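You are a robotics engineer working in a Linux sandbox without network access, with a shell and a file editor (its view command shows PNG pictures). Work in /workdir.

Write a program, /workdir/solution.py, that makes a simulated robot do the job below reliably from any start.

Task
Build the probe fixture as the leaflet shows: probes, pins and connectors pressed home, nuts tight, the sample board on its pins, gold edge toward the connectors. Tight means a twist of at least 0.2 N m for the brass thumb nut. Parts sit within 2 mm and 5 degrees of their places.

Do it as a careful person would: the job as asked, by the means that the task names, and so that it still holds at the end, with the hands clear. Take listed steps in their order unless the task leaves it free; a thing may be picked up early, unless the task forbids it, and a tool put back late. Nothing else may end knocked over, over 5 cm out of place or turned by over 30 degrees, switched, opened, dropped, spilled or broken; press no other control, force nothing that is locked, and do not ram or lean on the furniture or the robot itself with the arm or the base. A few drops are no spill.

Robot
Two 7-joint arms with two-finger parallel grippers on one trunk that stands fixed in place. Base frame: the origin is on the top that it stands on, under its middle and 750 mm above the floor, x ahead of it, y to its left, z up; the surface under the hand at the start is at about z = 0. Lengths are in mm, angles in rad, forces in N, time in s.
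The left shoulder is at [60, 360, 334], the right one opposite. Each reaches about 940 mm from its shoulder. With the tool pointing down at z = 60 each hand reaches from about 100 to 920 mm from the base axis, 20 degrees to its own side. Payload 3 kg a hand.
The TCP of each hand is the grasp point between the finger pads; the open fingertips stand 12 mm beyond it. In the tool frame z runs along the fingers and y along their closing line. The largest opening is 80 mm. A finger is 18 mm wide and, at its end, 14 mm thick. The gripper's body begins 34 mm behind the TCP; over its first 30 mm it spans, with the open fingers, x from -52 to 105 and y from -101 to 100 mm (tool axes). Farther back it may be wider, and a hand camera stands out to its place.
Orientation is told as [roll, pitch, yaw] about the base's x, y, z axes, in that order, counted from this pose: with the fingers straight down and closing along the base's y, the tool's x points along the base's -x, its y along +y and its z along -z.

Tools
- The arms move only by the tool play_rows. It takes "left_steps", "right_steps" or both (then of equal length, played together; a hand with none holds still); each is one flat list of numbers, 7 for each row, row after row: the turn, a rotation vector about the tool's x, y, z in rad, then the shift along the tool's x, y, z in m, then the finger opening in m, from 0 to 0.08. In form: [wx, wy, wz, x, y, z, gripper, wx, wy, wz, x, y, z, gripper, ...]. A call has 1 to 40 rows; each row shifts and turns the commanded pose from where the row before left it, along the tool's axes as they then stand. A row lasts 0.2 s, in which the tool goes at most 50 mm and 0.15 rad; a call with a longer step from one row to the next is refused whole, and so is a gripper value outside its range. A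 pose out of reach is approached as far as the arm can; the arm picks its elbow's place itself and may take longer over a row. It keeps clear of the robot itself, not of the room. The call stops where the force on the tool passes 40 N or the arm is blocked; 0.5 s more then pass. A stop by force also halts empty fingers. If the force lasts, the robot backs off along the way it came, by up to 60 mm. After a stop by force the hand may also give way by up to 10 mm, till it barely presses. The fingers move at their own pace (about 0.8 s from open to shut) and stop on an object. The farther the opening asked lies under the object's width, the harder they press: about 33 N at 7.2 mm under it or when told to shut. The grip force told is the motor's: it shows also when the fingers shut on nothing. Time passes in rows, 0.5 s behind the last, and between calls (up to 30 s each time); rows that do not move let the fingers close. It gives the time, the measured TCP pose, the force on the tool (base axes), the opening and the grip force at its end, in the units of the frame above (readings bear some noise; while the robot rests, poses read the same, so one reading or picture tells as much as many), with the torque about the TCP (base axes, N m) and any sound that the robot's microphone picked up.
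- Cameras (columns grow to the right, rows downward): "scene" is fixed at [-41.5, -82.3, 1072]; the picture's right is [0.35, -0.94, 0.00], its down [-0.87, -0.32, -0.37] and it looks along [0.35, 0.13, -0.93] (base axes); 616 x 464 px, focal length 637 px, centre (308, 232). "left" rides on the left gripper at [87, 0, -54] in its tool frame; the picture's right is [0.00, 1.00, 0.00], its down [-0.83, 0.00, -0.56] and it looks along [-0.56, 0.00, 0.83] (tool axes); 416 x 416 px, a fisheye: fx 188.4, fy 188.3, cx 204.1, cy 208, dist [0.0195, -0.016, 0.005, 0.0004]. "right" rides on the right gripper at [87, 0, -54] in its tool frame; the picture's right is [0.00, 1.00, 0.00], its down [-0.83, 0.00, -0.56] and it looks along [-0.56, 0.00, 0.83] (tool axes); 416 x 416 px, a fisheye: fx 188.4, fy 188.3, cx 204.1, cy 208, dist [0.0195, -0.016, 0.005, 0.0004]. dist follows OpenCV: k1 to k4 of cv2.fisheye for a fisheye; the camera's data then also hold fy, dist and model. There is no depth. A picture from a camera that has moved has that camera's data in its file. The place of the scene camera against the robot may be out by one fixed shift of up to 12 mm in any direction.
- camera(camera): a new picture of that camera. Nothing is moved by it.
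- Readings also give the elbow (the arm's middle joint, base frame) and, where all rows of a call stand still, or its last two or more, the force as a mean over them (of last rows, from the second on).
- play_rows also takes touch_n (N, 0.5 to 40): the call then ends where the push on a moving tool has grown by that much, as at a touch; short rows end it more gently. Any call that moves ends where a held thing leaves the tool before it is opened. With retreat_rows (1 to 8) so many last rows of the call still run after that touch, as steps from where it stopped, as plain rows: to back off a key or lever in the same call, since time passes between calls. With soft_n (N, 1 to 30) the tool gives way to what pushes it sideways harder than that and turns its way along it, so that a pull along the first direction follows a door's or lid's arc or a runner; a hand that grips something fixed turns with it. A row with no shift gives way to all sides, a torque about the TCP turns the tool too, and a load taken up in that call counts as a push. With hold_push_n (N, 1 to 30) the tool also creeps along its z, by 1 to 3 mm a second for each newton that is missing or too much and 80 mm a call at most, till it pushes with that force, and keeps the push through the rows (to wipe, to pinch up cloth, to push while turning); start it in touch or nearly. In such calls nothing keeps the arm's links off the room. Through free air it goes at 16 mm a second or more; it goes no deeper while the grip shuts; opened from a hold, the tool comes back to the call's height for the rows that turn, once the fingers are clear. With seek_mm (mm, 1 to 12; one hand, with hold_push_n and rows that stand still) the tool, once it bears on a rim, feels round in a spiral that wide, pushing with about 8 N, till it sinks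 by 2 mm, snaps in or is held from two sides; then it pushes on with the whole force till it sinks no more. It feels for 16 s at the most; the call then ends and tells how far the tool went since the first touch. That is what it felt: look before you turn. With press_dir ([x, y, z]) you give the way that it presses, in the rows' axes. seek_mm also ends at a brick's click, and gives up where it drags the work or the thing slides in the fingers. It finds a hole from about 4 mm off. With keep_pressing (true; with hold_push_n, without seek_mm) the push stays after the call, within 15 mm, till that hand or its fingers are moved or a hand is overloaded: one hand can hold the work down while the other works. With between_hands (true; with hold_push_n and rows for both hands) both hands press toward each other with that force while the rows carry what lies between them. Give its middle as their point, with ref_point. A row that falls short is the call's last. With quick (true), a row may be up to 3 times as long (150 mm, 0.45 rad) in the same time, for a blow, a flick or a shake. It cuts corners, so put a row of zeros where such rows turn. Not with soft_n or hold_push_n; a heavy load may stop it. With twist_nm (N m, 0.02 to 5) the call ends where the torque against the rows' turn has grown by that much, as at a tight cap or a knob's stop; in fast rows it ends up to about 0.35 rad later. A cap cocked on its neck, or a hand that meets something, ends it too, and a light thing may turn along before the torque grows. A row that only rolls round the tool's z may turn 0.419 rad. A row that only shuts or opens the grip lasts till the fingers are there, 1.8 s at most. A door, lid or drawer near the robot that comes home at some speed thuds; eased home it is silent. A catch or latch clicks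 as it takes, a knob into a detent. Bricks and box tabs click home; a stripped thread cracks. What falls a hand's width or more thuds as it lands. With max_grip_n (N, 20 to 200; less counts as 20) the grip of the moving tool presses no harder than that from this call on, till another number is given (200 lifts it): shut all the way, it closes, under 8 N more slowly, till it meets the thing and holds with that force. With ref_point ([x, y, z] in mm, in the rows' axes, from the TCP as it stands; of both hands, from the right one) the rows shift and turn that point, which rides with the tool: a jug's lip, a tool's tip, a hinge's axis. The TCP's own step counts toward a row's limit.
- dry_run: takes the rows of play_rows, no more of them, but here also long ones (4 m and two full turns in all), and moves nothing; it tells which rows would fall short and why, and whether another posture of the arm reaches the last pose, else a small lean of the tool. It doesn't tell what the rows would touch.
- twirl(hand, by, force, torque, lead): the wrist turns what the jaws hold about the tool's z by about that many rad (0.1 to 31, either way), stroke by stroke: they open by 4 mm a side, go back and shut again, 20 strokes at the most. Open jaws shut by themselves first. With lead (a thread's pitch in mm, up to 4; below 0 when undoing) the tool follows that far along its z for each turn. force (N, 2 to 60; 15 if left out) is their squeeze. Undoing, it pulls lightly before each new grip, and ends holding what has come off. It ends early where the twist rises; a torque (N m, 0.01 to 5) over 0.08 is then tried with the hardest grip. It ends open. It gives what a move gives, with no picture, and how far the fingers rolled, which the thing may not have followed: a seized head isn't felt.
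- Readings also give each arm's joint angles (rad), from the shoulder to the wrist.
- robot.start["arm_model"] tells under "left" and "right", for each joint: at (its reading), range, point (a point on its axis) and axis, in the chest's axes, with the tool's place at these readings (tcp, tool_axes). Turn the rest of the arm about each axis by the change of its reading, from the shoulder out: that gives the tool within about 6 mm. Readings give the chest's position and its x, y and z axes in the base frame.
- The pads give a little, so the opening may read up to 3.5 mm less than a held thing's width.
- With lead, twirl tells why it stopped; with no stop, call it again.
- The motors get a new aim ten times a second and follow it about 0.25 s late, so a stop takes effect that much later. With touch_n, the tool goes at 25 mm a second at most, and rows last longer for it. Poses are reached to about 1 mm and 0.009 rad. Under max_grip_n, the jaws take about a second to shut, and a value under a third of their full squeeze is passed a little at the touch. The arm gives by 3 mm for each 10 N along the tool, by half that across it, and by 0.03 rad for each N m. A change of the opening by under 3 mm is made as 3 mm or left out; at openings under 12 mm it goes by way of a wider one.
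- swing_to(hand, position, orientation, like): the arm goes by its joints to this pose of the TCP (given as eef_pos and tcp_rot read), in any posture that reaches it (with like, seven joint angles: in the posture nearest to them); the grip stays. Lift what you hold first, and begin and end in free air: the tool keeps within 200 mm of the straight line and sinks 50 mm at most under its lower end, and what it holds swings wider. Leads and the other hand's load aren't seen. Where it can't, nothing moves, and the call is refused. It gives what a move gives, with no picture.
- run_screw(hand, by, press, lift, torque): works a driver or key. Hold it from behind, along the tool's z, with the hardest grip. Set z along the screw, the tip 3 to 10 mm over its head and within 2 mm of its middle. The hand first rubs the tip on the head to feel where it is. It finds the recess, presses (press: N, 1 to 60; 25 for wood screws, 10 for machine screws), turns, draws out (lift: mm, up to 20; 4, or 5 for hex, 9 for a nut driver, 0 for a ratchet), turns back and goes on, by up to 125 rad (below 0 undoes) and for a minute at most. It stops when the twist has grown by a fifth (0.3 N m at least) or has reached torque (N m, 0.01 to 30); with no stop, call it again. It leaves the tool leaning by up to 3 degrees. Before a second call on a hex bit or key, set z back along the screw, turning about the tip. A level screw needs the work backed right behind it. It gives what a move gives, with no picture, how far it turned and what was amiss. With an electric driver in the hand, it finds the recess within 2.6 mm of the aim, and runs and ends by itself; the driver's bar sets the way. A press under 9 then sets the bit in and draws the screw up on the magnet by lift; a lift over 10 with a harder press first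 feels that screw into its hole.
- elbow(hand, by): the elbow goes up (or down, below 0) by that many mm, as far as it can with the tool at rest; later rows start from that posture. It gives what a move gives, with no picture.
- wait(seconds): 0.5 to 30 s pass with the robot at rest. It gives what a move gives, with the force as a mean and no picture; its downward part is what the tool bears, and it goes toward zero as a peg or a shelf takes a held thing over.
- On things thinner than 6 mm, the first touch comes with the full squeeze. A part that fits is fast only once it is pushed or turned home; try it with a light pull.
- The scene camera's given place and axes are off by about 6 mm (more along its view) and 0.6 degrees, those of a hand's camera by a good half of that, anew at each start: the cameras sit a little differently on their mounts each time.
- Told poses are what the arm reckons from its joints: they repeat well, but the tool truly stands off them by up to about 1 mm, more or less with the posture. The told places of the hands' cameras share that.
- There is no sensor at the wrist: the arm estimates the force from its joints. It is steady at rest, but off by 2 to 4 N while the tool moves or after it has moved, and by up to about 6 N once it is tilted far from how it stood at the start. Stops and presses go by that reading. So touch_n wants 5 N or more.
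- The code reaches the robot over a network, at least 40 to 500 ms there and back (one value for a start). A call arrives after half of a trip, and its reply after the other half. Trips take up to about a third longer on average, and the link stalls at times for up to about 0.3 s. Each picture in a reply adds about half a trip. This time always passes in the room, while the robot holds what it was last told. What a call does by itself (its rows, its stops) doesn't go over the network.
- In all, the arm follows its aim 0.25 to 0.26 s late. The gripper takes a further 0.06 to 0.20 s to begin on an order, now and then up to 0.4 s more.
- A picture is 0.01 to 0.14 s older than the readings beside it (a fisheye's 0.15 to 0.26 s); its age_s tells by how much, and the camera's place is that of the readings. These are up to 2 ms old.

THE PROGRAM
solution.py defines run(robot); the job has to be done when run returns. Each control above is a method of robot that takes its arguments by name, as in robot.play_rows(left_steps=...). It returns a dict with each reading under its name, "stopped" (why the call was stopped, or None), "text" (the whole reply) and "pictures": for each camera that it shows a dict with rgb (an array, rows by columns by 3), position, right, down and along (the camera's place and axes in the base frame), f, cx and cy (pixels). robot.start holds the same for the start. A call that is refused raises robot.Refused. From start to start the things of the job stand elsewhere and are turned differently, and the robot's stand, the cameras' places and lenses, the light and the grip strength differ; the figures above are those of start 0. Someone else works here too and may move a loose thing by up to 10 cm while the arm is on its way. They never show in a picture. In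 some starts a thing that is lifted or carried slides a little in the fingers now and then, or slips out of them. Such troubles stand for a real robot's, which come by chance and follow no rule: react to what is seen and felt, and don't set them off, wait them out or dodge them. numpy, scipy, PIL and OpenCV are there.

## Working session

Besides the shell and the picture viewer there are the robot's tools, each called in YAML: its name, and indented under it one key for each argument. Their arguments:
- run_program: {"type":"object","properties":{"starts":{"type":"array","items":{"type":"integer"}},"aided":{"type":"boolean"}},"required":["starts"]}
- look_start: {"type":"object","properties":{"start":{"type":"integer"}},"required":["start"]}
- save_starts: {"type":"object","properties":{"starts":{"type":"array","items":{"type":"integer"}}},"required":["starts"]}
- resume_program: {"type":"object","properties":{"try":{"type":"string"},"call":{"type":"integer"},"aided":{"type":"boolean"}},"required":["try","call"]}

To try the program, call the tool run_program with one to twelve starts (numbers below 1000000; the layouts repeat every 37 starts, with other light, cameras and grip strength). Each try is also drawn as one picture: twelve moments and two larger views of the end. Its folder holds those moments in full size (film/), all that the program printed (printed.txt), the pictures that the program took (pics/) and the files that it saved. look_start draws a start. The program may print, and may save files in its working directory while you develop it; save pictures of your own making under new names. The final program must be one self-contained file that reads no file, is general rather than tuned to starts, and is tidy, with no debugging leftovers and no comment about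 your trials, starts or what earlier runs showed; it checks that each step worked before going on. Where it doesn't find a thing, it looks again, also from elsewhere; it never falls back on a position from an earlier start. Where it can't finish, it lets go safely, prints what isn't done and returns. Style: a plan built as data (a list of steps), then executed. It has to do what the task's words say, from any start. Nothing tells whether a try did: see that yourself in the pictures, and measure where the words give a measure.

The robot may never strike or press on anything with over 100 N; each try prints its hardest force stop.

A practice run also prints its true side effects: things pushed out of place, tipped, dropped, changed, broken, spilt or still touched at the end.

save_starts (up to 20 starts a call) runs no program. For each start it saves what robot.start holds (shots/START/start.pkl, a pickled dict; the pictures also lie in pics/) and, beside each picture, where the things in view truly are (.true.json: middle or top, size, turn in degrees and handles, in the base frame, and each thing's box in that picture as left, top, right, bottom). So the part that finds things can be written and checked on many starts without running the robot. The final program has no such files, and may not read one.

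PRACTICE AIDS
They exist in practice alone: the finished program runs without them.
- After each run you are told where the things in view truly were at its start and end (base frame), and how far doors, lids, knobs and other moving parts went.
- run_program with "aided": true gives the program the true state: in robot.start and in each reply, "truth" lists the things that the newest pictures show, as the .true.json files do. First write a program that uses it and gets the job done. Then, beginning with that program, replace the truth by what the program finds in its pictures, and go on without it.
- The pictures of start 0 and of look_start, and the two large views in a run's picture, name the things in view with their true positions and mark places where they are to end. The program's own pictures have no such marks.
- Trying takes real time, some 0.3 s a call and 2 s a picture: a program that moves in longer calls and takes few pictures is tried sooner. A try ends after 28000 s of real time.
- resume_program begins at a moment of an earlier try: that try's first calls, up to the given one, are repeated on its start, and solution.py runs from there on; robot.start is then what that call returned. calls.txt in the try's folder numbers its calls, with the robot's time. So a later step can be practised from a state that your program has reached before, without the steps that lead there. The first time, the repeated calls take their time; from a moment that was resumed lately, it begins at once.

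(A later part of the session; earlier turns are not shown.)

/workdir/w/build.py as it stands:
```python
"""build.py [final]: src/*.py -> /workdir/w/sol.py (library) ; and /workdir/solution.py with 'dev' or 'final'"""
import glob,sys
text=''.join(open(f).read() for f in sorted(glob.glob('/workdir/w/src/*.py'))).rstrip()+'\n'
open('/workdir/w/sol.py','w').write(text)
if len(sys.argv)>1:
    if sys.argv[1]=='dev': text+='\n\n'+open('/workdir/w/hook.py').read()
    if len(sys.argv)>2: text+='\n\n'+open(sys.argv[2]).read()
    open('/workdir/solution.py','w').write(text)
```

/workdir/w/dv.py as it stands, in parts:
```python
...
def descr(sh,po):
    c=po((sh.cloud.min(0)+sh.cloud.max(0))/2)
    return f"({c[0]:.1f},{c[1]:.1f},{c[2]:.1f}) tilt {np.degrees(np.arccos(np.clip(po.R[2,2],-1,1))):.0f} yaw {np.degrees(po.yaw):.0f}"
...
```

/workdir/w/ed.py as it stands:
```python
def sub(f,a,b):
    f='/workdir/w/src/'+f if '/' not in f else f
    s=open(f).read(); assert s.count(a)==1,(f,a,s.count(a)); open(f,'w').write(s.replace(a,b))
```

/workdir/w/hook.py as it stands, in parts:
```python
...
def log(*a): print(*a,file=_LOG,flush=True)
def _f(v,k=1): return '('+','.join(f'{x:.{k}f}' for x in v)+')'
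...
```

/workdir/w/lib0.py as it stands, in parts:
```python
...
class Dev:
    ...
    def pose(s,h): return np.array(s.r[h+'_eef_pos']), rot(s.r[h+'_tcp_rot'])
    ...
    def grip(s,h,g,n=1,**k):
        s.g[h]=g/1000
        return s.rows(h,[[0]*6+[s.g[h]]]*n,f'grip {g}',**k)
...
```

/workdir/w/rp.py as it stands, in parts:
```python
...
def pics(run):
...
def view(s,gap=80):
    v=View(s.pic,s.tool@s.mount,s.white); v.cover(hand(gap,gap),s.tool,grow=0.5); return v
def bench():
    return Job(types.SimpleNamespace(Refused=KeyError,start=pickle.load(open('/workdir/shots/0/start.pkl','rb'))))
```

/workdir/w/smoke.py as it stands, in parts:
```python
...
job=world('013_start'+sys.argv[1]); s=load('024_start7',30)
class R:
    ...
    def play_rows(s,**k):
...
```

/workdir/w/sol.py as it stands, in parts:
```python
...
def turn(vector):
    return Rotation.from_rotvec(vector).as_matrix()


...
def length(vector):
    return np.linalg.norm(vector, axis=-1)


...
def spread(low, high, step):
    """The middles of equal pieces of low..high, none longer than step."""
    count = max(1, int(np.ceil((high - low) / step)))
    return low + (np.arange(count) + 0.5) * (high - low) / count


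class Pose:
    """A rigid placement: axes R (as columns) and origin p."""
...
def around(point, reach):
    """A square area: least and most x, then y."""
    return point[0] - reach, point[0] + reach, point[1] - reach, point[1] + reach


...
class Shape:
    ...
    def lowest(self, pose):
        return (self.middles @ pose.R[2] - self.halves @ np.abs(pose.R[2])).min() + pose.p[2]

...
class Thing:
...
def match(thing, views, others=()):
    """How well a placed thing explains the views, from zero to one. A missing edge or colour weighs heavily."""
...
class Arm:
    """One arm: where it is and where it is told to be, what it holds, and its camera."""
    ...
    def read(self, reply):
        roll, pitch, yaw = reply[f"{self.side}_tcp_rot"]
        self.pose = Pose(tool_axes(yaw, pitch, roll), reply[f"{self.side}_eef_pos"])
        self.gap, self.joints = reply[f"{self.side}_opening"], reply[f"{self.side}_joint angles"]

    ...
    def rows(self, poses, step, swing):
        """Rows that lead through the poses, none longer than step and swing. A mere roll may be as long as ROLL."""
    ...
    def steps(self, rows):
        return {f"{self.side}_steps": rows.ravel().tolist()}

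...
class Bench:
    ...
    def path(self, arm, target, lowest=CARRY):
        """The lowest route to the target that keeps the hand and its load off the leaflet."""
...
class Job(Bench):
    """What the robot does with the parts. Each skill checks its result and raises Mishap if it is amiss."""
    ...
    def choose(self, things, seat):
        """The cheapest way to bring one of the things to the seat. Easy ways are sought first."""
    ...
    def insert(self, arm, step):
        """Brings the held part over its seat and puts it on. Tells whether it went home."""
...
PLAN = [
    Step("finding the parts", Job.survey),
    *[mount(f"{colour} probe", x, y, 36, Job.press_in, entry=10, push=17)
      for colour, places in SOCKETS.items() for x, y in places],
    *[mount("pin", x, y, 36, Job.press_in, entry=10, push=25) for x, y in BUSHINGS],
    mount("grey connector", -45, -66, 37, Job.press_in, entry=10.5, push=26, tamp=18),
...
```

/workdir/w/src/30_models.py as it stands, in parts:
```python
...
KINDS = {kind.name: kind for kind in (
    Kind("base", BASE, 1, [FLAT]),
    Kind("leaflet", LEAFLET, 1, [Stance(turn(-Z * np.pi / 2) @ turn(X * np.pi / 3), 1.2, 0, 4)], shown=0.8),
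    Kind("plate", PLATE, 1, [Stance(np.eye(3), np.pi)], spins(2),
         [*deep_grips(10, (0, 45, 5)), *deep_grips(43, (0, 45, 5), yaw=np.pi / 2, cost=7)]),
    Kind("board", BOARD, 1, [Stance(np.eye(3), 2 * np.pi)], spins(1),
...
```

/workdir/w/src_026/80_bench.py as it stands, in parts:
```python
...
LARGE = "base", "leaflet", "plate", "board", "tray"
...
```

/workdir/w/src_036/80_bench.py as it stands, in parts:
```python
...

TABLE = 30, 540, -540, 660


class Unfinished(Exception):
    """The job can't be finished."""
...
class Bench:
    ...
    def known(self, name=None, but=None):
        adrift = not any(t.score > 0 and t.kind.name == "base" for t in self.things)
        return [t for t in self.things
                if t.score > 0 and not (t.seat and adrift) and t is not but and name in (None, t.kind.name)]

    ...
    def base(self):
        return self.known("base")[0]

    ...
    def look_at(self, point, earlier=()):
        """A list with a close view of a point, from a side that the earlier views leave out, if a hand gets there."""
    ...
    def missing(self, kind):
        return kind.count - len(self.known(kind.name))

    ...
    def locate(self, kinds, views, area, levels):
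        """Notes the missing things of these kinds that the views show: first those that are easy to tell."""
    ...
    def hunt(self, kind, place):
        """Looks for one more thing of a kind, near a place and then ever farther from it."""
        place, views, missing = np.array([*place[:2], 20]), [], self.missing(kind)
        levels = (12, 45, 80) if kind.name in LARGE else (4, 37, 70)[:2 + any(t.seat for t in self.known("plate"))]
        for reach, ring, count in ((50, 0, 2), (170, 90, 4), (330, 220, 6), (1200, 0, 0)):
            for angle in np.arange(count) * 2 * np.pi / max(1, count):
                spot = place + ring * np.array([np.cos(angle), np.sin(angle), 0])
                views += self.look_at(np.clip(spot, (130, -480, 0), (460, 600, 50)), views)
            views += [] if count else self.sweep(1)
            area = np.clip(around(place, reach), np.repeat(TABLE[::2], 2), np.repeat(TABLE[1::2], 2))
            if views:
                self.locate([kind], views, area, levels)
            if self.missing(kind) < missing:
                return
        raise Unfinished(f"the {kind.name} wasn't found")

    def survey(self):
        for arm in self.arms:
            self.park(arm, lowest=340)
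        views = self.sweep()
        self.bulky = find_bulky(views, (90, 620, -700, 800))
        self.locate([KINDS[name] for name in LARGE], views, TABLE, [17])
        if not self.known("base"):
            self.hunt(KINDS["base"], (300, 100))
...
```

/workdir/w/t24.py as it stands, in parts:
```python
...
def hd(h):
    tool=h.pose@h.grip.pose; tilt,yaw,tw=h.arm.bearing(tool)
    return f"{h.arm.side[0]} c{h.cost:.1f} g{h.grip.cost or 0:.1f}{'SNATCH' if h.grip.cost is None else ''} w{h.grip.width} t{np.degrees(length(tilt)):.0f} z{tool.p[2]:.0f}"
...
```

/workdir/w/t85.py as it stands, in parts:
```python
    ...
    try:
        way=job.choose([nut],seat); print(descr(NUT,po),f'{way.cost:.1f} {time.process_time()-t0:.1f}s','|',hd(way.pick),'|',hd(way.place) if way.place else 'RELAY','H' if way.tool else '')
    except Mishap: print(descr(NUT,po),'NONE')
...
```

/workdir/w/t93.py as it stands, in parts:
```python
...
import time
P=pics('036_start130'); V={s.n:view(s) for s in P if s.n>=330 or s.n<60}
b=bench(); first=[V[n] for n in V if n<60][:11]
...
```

View /workdir/w/m.png

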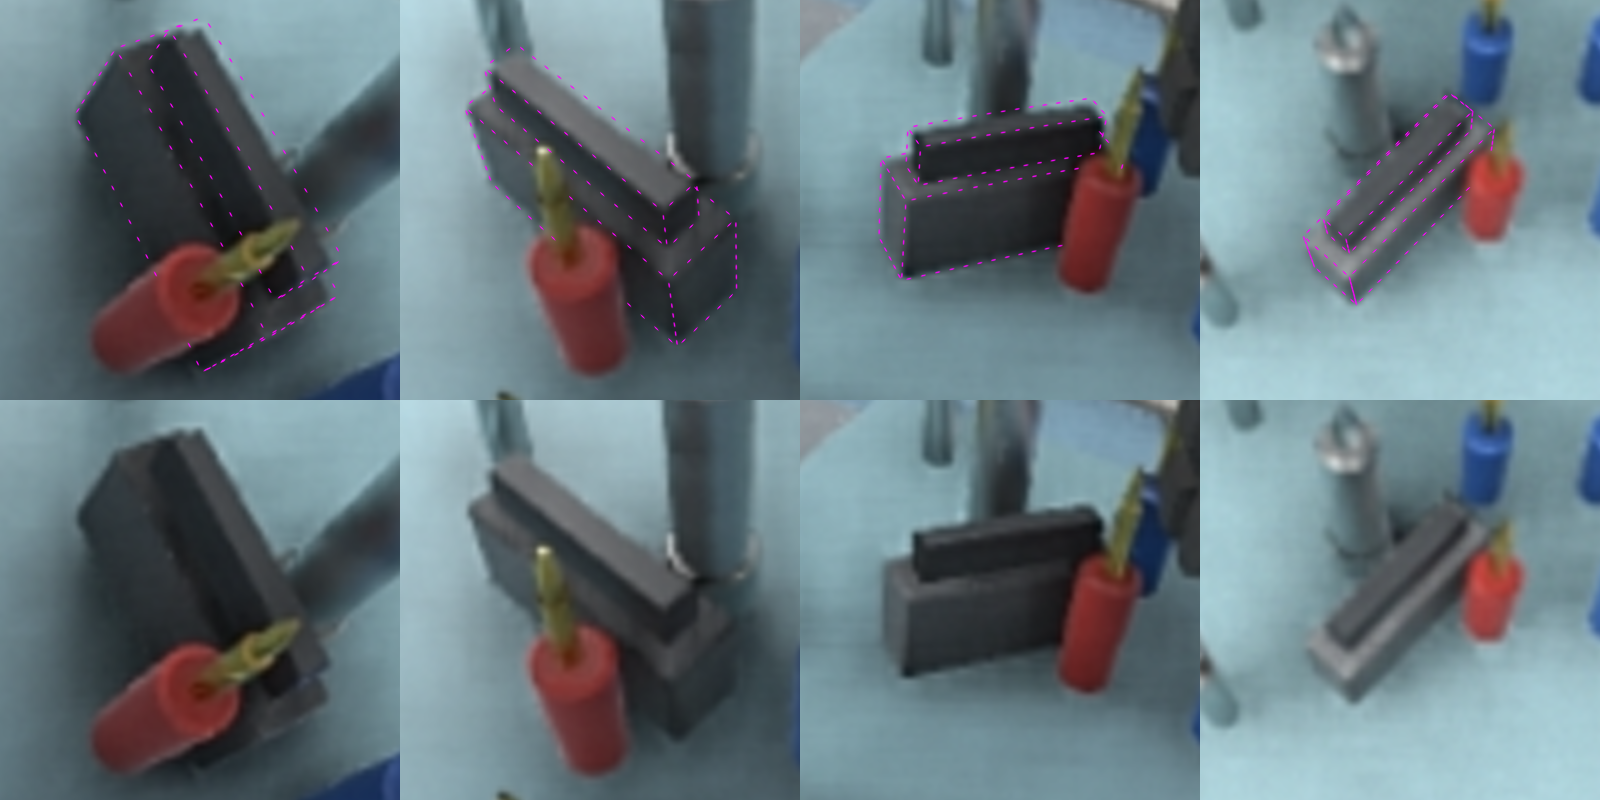

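```bash
cd /workdir/w; cat hook.py; cat extra.py; cat smoke.py | head -120; cat t56.py
```

```text
# ================= development hook (not part of the final program)
import pickle as _pk, time as _tm, sys as _sys, os as _os, traceback as _tb
_LOG=open('log.txt','w'); _ST={'n':0,'truth':None,'clock':0,'shots':0,'cpu':_tm.process_time()}
RESUME=None; CAP=2300
def log(*a): print(*a,file=_LOG,flush=True)
def _f(v,k=1): return '('+','.join(f'{x:.{k}f}' for x in v)+')'
def _d(t,po=None):
    po=po or t.pose; sh=t.shape; c=po((sh.cloud.min(0)+sh.cloud.max(0))/2)
    return f"{_f(c)} t{np.degrees(np.arccos(np.clip(po.R[2,2],-1,1))):.1f} y{np.degrees(po.yaw):.1f}"
_NM={'fixture base':'base','white spacer':'spacer','guide plate':'plate','green sample board':'board','locating pin':'pin','brass thumb nut':'nut'}
def _tr(t):
    T=[u for u in _ST['truth'] or [] if t.kind and _NM.get(u['name'],u['name'])==t.kind.name]
    if not T: return ''
    u=min(T,key=lambda u:length(np.array(u['centre'])-t.middle))
    return f" TRUE {_f(u['centre'],0)} t{u['tilt']} y{u['yaw']:.0f}"
class _Proxy:
    def __init__(s,robot): s._r=robot; s.start=robot.start; s.Refused=robot.Refused
    def __getattr__(s,name):
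        f=getattr(s._r,name)
        def call(**kw):
            cpu=_tm.process_time()-_ST['cpu']
            if _ST['clock']>CAP: log('CAPPED'); raise SystemExit('capped')
            try: r=f(**kw)
            except s.Refused as e: log('  REFUSED',name,e); raise
            _ST['cpu']=_tm.process_time(); _ST['n']+=1; _ST['clock']=r.get('clock',_ST['clock'])
            head=f"  #{_ST['n']} {_ST['clock']:.0f}s"+(f" cpu{cpu:.0f}" if cpu>1.5 else '')
            if name=='camera': _ST['truth']=r.get('truth'); log(head,'camera',kw['camera'],'shot',_ST['shots'])
            elif name=='dry_run':
                if 'fall short' in r['text']: log(head,'dry',r['text'][:300].replace('\n',' '))
            else:
                side='left' if 'left_steps' in kw or kw.get('hand')=='left' else 'right'; g=lambda k:r[side+'_'+k]
                opts={k:v for k,v in kw.items() if not k.endswith('_steps') and k!='press_dir'}
                extra=[l for l in r['text'].split('\n') if 'heard' in l or 'reach' in l or 'since' in l]
                log(head,side[0],name if name!='play_rows' else f"{len(kw[side+'_steps'])//7}r",opts or '',_f(g('eef_pos')),_f(g('tcp_rot'),2),'F',_f(g('wrist_force'),0),f"Mz{g('moment')[2]:.2f} o{g('opening')} g{g('grip_force'):.0f} q7 {g('joint angles')[6]:.2f} q3 {g('joint angles')[2]:.2f}",('STOP '+r['stopped'][:60]) if r['stopped'] else '',*[e[:200] for e in extra])
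            return r
        return call
def _wrap(cls,name,before=None,after=None):
    old=getattr(cls,name)
    def new(self,*a,**k):
        if before: before(self,*a,**k)
        r=old(self,*a,**k)
        if after: after(self,r,*a,**k)
        return r
    setattr(cls,name,new)
def _shot(arm,r):
    _os.makedirs('shots',exist_ok=True); job=_ST['job']
    _pk.dump(dict(side=arm.side,pic=r[0],pose=(r[1].R,r[1].p),gap=r[2],truth=_ST['truth'],n=_ST['n'],state=_state(job,False)),open(f"shots/{_ST['shots']}.pkl",'wb')); _ST['shots']+=1
_wrap(Arm,'shoot',after=_shot)
_P=lambda p:None if p is None else (p.R,p.p)
_U=lambda p:None if p is None else Pose(*p)
def _state(job,bulky=True):
    return dict(things=[(t.kind.name,_P(t.pose),t.stance and tuple(t.stance)[:5],t.score,_P(t.seat)) for t in job.things],bulky=job.bulky if bulky else None,
      arms=[dict(aim=_P(a.aim),pose=_P(a.pose),gap=a.gap,opening=a.opening,mount=_P(a.mount),white=a.white,held=job.things.index(a.held) if a.held else None,grip=a.grip and (_P(a.grip.pose),*a.grip[1:]),shunned=[_P(p) for p in a.shunned],shoulder=a.shoulder) for a in job.arms],n=_ST['n'])
def _restore(job,S):
    job.things=[Thing(LEAFLET_STAND if n=='leaflet' else KINDS[n].shape,_U(p),KINDS[n],st and Stance(*st),sc,_U(se)) for n,p,st,sc,se in S['things']]
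    if S['bulky'] is not None: job.bulky=S['bulky']
    for a,d in zip(job.arms,S['arms']):
        a.aim,a.pose,a.gap,a.opening,a.mount,a.white=_U(d['aim']),_U(d['pose']),d['gap'],d['opening'],_U(d['mount']),d['white']
        a.joints=[0]*7; a.held=None if d['held'] is None else job.things[d['held']]; a.grip=d['grip'] and Grip(_U(d['grip'][0]),*d['grip'][1:]); a.shunned=[_U(p) for p in d['shunned']]
RECHECK=False
def _do(job,step):
    _ST['job']=job; k=_ALL.index(step)
    if k==20 and RECHECK:
        for s in _ALL[16:20]:
            log(f"== STEP 99 recheck")
            try: job.screw_on(s)
            except Mishap: pass
    pass; _os.makedirs('states',exist_ok=True); _pk.dump(_state(job),open(f'states/{k}.pkl','wb'))
    log(f"== STEP {k} {step.name} after call {_ST['n']} at {_ST['clock']:.0f}s")
_ALL=list(PLAN)
_wrap(Job,'do',before=_do)
def _hd(h):
    tool=h.pose@h.grip.pose; tilt,yaw,tw=h.arm.bearing(tool)
    return f"{h.arm.side[0]} c{h.cost:.1f} g{h.grip.cost or 0:.1f}{'SNATCH' if h.grip.cost is None else ''} w{h.grip.width} t{np.degrees(length(tilt)):.0f} z{tool.p[2]:.0f} play{h.play}"
_wrap(Job,'choose',after=lambda job,w,*a:log(f"WAY {w.cost:.1f} {w.thing.kind.name} {_d(w.thing)} | {_hd(w.pick)} | {_hd(w.place) if w.place else 'RELAY'} {'HANDOVER' if w.tool else ''}"))
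_wrap(Job,'note',after=lambda job,r,t:log(f"NOTE {t.kind.name} {t.score:.2f} {_d(t)}{_tr(t)}"))
_wrap(Job,'check_hold',after=lambda job,r,arm,view:log(f"HOLD {_d(arm.held)}{_tr(arm.held)} tcp in part {_f(arm.grip.pose.p)} lean {_f(np.degrees(tilt_of(-arm.grip.pose.R[:,2]))[:2])} best {_ST.get('best',0):.2f}") or _ST.update(best=0))
for _n in ('hunt','set_down','hand_over','look_closer'): _wrap(Job,_n,before=lambda job,*a,_n=_n,**k:log('DO',_n))
_match=match
def match(thing,views,others=()):
    s=_match(thing,views,others); fr=_sys._getframe(1); who=fr.f_code.co_name
    if who in('<genexpr>','<listcomp>'): who=fr.f_back.f_code.co_name
    if who=='check_hold': _ST['best']=max(_ST.get('best',0),s)
    elif who!='settle': log(f"   {who}: {thing.kind.name if thing.kind else ''} {s:.2f} {_d(thing)}{_tr(thing)}")
    return s
_mi=Mishap.__init__
def _mishap(self,*a): log('MISHAP',*a); _mi(self,*a)
Mishap.__init__=_mishap
_run=run
def run(robot):
    global PLAN
    robot=_Proxy(robot)
    if RESUME:
        S=_pk.load(open(f'/workdir/runs/{RESUME[0]}/states/{RESUME[1]}.pkl','rb')); PLAN=_ALL[RESUME[1]:RESUME[2]]; _ST['n']=S['n']
        robot.start={**_pk.load(open('/workdir/shots/0/start.pkl','rb')),**robot.start}
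        _wrap(Job,'__init__',after=lambda job,r,*a:_restore(job,S))
    try: _run(robot)
    except Exception: log(_tb.format_exc()); raise
    log(f"END at {_ST['clock']:.0f}s, {_ST['n']} calls, {_ST['shots']} shots, cpu {_tm.process_time():.0f} mem {__import__('resource').getrusage(0).ru_maxrss//1024}")
CAP=3600
"""runs the steps against a fake robot, only to catch Python errors"""
from t56 import *
import random
random.seed(int(sys.argv[2]) if len(sys.argv)>2 else 0); BAD=float(sys.argv[3]) if len(sys.argv)>3 else 0
job=world('013_start'+sys.argv[1]); s=load('024_start7',30)
class R:
    Refused=KeyError; start=fake().start; st=dict(start); n=0
    def put(s,side,po,gap=None):
        s.st[side+'_eef_pos']=list(po.p); s.st[side+'_tcp_rot']=list(Rotation.from_matrix(po.R@tool_axes(0)).as_euler('xyz'))
        if gap is not None: s.st[side+'_opening']=gap
    def play_rows(s,**k):
        side='left' if 'left_steps' in k else 'right'; arm=job.arms[side=='left']; r=s.st[side+'_tcp_rot']; po=Pose(tool_axes(r[2],r[1],r[0]),s.st[side+'_eef_pos']); s.n+=1
        rows=np.array(k[side+'_steps']).reshape(-1,7); assert 1<=len(rows)<=40 and (length(rows[:,3:6])<=.05).all() and (length(rows[:,:3])<=.419).all() and (0<=rows[:,6]).all()
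        for row in rows: po=po@Pose(turn(row[:3]),row[3:6]*1000)
        fr=sys._getframe(1); names=[]
        while fr: names.append(fr.f_code.co_name); loc=fr.f_locals; s.w=loc['grip'].width if fr.f_code.co_name in('grasp','screw_on') and 'grip' in loc and 'shut' in names else getattr(s,'w',10); fr=fr.f_back
        s.put(side,po,rows[-1,6]*1000 or s.w-1); bad=random.random()<BAD
        if bad and 'touch_down' in names and 'touch_n' in k: s.put(side,po+12*Z)
        stop=('twist_nm' in k and (k['twist_nm']<.25 or random.random()<.2)) or ('catch_thread' in names and 'touch_n' in k and not bad) or (bad and random.random()<.1)
        return {**s.st,'stopped':'x' if stop else None,'text':'' if bad else 'snap'}
    def dry_run(s,**k): return {'text':'fall short' if random.random()<BAD/5 else ''}
    def swing_to(s,hand,position,orientation,like): s.put(hand,Pose(tool_axes(*orientation[::-1]),position)); return s.st
    def camera(s_,camera): return {'pictures':{camera:s.pic}}
r=R()
for a in job.arms: a.robot=r; a.white=(190,190,190)
sol.fit=lambda shape,pose,*a,**k:pose; sol.match=lambda *a,**k:0.1 if random.random()<BAD else 0.6; sol.polish=lambda sh,st,R_,m,*a:[Pose(R_[0],m[0]-R_[0]@sh.middle)]
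def hunt(kind,place):
    lost=min((t for t in job.things if t.score==0 and t.kind.name==kind.name),key=lambda t:length(t.middle-place)); job.things.append(replace(lost,score=.6))
job.hunt=hunt
for st in PLAN[1:]: job.do(st); print(st.name,r.n,end='; ',flush=True)
job.clear_away()
"""planner on truth worlds"""
from t24 import *
import json
def tworld(n):
    T={}
    for f in glob.glob(f'/workdir/shots/{n}/pics/*.true.json'):
        for t in json.load(open(f))['things']: T[(t['name'],tuple(t['centre']))]=t
    job=Job(fake()); job.bulky=np.zeros((0,3)); other=[]
    for t in T.values():
        nm=NAMES.get(t['name'],t['name'])
        if nm not in KINDS: other.append((nm,t['centre'],t['size'])); continue
        k=KINDS[nm]; R=turn(np.radians(t['yaw'])*Z)@turn(np.radians(t['tilt'])*(Y if k.round else X)); c=(k.shape.cloud.min(0)+k.shape.cloud.max(0))/2
        po=Pose(R,np.array(t['centre'])-R@c)
        if t['tilt']<3: po.p[2]=t['foot_top_z'][0]
        job.things.append(Thing(k.shape,po,k,None,0.6))
    return job,other
if __name__=='__main__':
  for n in map(int,sys.argv[1:]):
    job,other=tworld(n); out=[]; t00=time.process_time()
    if not job.known('base'): print(n,'no base'); continue
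    for step in PLAN[1:]:
        loose=[t for t in job.known(step.part) if not t.seat]
        if not loose: out.append('?'); continue
        t0=time.process_time(); seat=job.base.pose@step.seat
        try: way=job.choose(loose,seat)
        except Mishap: print('  ',step.part,'NONE',descr(loose[0].shape,loose[0].pose)); out.append('NONE'); continue
        dt=time.process_time()-t0
        out.append(f"{way.pick.arm.side[0]}{way.cost:.0f}{'H' if way.tool else '' if way.place else 'R'}")
        if way.cost>12 or (step.part=='plate' and way.cost>5): print('  ',step.part,f'{way.cost:.1f} {dt:.1f}s',descr(way.thing.shape,way.thing.pose),'|',hd(way.pick),'|',hd(way.place) if way.place else 'RELAY')
        way.thing.seat=step.seat; job.move_base(job.base.pose)
    print(n,' '.join(out),f'{time.process_time()-t00:.0f}s',flush=True)
```

```bash
cd /workdir/w; cat > e.py <<'EOF'
from ed import sub
sub('80_bench.py', '''        """Looks for one more thing of a kind, near a place and then ever farther from it."""
''', '''        """Looks for one more thing of a kind, near a place and then ever farther from it.

        If that fails, it combs the table patch by patch and is content with a poorer match.
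        """
''')
sub('80_bench.py', '''            if self.missing(kind) < missing:
                return
        raise Unfinished(f"the {kind.name} wasn't found")
''', '''            if self.missing(kind) < missing:
                return
        lenient = replace(kind, stances=[stance._replace(least=0.75 * stance.least) for stance in kind.stances])
        patches = [place, *product(spread(*TABLE[:2], 105), spread(*TABLE[2:], 105), [20])]
        for spot in sorted(np.array(patches), key=lambda spot: length(spot - place))[:36]:
            views += self.look_at(np.clip(spot, *IN_VIEW), views)
            self.locate([lenient], views, around(spot, 58), np.arange(levels[0], levels[-1] + 20, 16.5))
            if self.missing(kind) < missing:
                return
        raise Unfinished(f"the {kind.name} wasn't found")
''')
sub('80_bench.py', '''np.clip(spot, (130, -480, 0), (460, 600, 50))''', '''np.clip(spot, *IN_VIEW)''')
sub('80_bench.py', '''TABLE = 30, 540, -540, 660
''', '''TABLE = 30, 540, -540, 660
IN_VIEW = (130, -480, 0), (460, 600, 50)
''')
EOF
python3 e.py; python3 build.py; cat > t94.py <<'EOF'
from rp import *
from t24 import hd
import time
P=pics('036_start130'); V={s.n:view(s) for s in P if s.n>=330 or s.n<60}
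b=bench(); first=[V[n] for n in V if n<60][:11]
b.look_closer=lambda t,v:print('   closer',t.kind.name,'%.2f'%t.score,descr(t.shape,t.pose))
b.locate([KINDS[n] for n in LARGE],first,TABLE,[17])
for st in PLAN[1:9]:
    k=KINDS[st.part]; b.things.append(Thing(k.shape,b.base.pose@st.seat,k,k.stances[0],1,st.seat))
k=KINDS['grey connector']; views=[V[n] for n in V if n>=330]
keep=list(b.things)
st=k.stances[4]
t=Thing(k.shape,Pose(turn(np.radians(137)*Z)@turn(np.pi*Y),(319,261.5,68)),k,st); t.pose=t.pose+(np.array([319.1,261.4,49.7])-t.middle); t.pose=t.pose+(35-t.shape.lowest(t.pose))*Z
b.things.append(t); t0=time.process_time()
try:
    way=b.choose([t],b.base.pose@PLAN[9].seat); print(f'{way.cost:.1f} {time.process_time()-t0:.1f}s','|',hd(way.pick),'|',hd(way.place) if way.place else 'RELAY','H' if way.tool else '')
except Mishap: print('NONE')
lenient = replace(k, stances=[s._replace(least=0.75 * s.least) for s in k.stances]); place=np.array([300,250,20]); levels=(4,37)
patches = [place, *product(spread(*TABLE[:2], 105), spread(*TABLE[2:], 105), [20])]
for spot in sorted(np.array(patches), key=lambda spot: length(spot - place))[:int(sys.argv[1])]:
    t0=time.process_time(); b.things=list(keep)
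    b.locate([lenient], views, around(spot, 58), np.arange(levels[0], levels[-1] + 20, 16.5))
    print(spot.round(),[(round(t.score,2),descr(t.shape,t.pose)) for t in b.known(k.name)],'%.0fs'%(time.process_time()-t0),flush=True)
EOF
OMP_NUM_THREADS=1 timeout 400 python3 t94.py 12
```

```text
20.9 8.9s | r c3.9 g0.0SNATCH w14 t6 z52 | RELAY 
[300. 250.  20.] [(np.float64(0.42), '(319.2,261.9,49.3) tilt 180 yaw -42')] 35s
[285. 210.  20.] [(np.float64(0.42), '(319.2,261.9,49.3) tilt 180 yaw -42')] 31s
[285. 310.  20.] [(np.float64(0.42), '(319.2,261.9,49.2) tilt 180 yaw -42')] 64s
[387. 210.  20.] [(np.float64(0.42), '(319.2,261.9,49.3) tilt 180 yaw 138')] 17s
[387. 310.  20.] [] 73s
[183. 210.  20.] [] 32s
[183. 310.  20.] [] 47s
[285. 110.  20.] [] 43s
```

```bash
cd /workdir/runs; for d in 034_* 036_*; do echo $d $(stat -c %y $d/printed.txt | cut -c12-19) $(ls -l --time-style=full-iso -tr $d/pics | sed -n '2p;$p' | awk '{print substr($7,1,8)}') $(tail -1 $d/calls.txt); done; grep -h "^END" 034*/log.txt 033*/log.txt; ls -l --time-style=full-iso 034_start30/shots | sort -k7 | sed -n '2p;$p'; ls -l --time-style=full-iso 034_start73/shots | sort -k7 | sed -n '2p;$p'
```

```text
034_start30 14:30:09 00:00:00 00:00:00 932 1904.1 s play_rows
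034_start31 14:15:55 00:00:00 00:00:00 728 1239.7 s play_rows
034_start35 14:18:02 00:00:00 00:00:00 732 1375.3 s play_rows
034_start49 14:21:56 00:00:00 00:00:00 815 1676.7 s play_rows
034_start54 14:29:31 00:00:00 00:00:00 910 1905.7 s play_rows
034_start57 14:22:56 00:00:00 00:00:00 857 1584.2 s play_rows
034_start61 14:20:08 00:00:00 00:00:00 776 1571.8 s play_rows
034_start73 14:18:37 00:00:00 00:00:00 746 1390.5 s play_rows
036_start100 15:34:55 00:00:00 00:00:00 764 1583.0 s play_rows
036_start105 15:28:49 00:00:00 00:00:00 754 1407.9 s play_rows
036_start110 15:29:44 00:00:00 00:00:00 706 1542.6 s play_rows
036_start115 15:34:00 00:00:00 00:00:00 791 1460.0 s play_rows
036_start120 15:40:19 00:00:00 00:00:00 843 1796.0 s play_rows
036_start125 15:34:08 00:00:00 00:00:00 827 1562.3 s play_rows
036_start130 15:12:53 00:00:00 00:00:00 394 759.8 s play_rows
036_start135 15:29:47 00:00:00 00:00:00 771 1446.7 s play_rows
END at 1904s, 932 calls, 116 shots, cpu 135 mem 515
END at 1240s, 728 calls, 105 shots, cpu 56 mem 412
END at 1375s, 732 calls, 104 shots, cpu 80 mem 443
END at 1677s, 815 calls, 120 shots, cpu 107 mem 501
END at 1906s, 910 calls, 135 shots, cpu 259 mem 479
END at 1584s, 857 calls, 125 shots, cpu 144 mem 466
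END at 1572s, 776 calls, 104 shots, cpu 88 mem 439
END at 1390s, 746 calls, 108 shots, cpu 65 mem 395
END at 1609s, 785 calls, 114 shots, cpu 98 mem 420
END at 1596s, 873 calls, 117 shots, cpu 142 mem 461
END at 1394s, 670 calls, 105 shots, cpu 183 mem 419
END at 1446s, 806 calls, 140 shots, cpu 156 mem 562
END at 1458s, 730 calls, 106 shots, cpu 127 mem 413
END at 1360s, 755 calls, 107 shots, cpu 91 mem 431
END at 1421s, 759 calls, 101 shots, cpu 76 mem 407
END at 1401s, 740 calls, 106 shots, cpu 104 mem 440
-rw-r--r-- 1 agent agent 522990 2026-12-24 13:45:50.870076773 +0000 0.pkl
-rw-r--r-- 1 agent agent 534197 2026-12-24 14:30:06.452230593 +0000 115.pkl
-rw-r--r-- 1 agent agent 522990 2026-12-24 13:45:51.233025398 +0000 0.pkl
-rw-r--r-- 1 agent agent 533623 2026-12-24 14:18:29.623825305 +0000 107.pkl
```

```bash
cd /workdir/w; cat > extra_d.py <<'EOF'
CAP=6000
# practice only: the fingers open now and then on the way, to exercise the recovery
import random as _rnd, calendar as _cal
_END=_cal.timegm((2026,12,24,17,2,0))
_PROB={'red probe':.25,'blue probe':.25,'pin':.6,'grey connector':.8,'green connector':.7,'spacer':.5,'plate':.45,'nut':.5,'board':.8}
PLAN[16:20]=[s._replace(skill=Job.mount) for s in PLAN[16:20]]; _ALL=list(PLAN)
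_play=Arm.play
def _dplay(arm,poses,*a,**k):
    if _os.path.getmtime('log.txt')>_END: log('CAPPED wall'); raise SystemExit('capped')
    if arm.held and _ST.get('drop') and _sys._getframe(1).f_code.co_name=='try_travel':
        _ST['drop']=False; rows=arm.rows(poses,46,0.145); n=_ST['rnd'].randint(3,max(3,len(rows))); rows=rows[:n].copy(); rows[-3:,6]=min(.08,(arm.gap+8)/1000)
        for part in np.array_split(rows,(len(rows)+39)//40): r=arm.robot.play_rows(**arm.steps(part))
        arm.read(r); arm.aim=arm.pose; log('DROP',arm.held.kind.name,_f(arm.pose.p)); arm.grip=arm.grip._replace(width=max(arm.grip.width,4))
        return _play(arm,[arm.aim])
    return _play(arm,poses,*a,**k)
Arm.play=_dplay
_do2=Job.do
def _ddo(job,step):
    if 'rnd' not in _ST: _ST['rnd']=_rnd.Random(int(abs(job.arms[0].pose.p.sum())*10))
    _ST['drop']=bool(step.part) and _ST['rnd'].random()<_PROB[step.part]
    if step.part and sum(bool(t.seat) for t in job.known(step.part))>=KINDS[step.part].count: log('SKIP',step.name); return
    try: return _do2(job,step)
    except Unfinished as e:
        log('FAILED',step.name,e)
        if not step.part or step.part in('plate','board'): raise
        KINDS[step.part].count-=1; job.things=[t for t in job.things if t.score>0 or t.kind.name=='base']
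        for a in job.arms:
            if a.held: raise
Job.do=_ddo
EOF
grep -n "def fake" -A8 t24.py; python3 smoke.py 12 | tail -c 300; python3 build.py dev extra_d.py; python3 -c "
import sys; sys.path.insert(0,'/workdir'); import os; os.chdir('/tmp'); import solution; print(len(solution.PLAN))"; cp -r src src_037; cat ../runs/034_start30/log.txt | head -3
```

```text
4:def fake():
5-    st=pickle.load(open('/workdir/shots/0/start.pkl','rb')); return types.SimpleNamespace(Refused=KeyError,start=st)
6-def world(run):
7-    job=Job(fake()); f=f'/workdir/w/world_{run}.pkl'
8-    if os.path.exists(f):
9-        L,job.bulky=pickle.load(open(f,'rb'))
10-        for n,R,p,s in L: job.things.append(Thing(LEAFLET_STAND if n=='leaflet' else KINDS[n].shape,Pose(R,p),KINDS[n],None,s))
11-        return job
12-    t0=time.process_time()
connector at (45, -66) 146; the spacer at (-86, -18) 158; the spacer at (86, 58) 170; the spacer at (86, -18) 182; the spacer at (-86, 58) 203; the plate at (0, 20) 216; the nut at (-86, -18) 255; the nut at (86, 58) 294; the nut at (86, -18) 338; the nut at (-86, 58) 386; the board at (0, 20) 398; 21
== STEP 0 finding the parts after call 0 at 0s
  #2 4s r 17r  (259.4,-739.4,339.7) (0.00,0.00,0.00) F (-1,0,0) Mz0.03 o79.9 g0 q7 -0.85 q3 -0.62 
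  #4 9s l 21r  (258.8,739.6,340.0) (0.00,0.00,0.00) F (1,0,-1) Mz-0.05 o79.9 g0 q7 -0.77 q3 -0.76 
```

```bash
cd /workdir/w; cat >> extra_d.py <<'EOF'
_run2=run
def run(robot):
    _run2(robot); raise RuntimeError('end of a practice build that drops parts on purpose')
EOF
python3 build.py dev extra_d.py; tail -5 ../solution.py
```

```text
            if a.held: raise
Job.do=_ddo
_run2=run
def run(robot):
    _run2(robot); raise RuntimeError('end of a practice build that drops parts on purpose')
```

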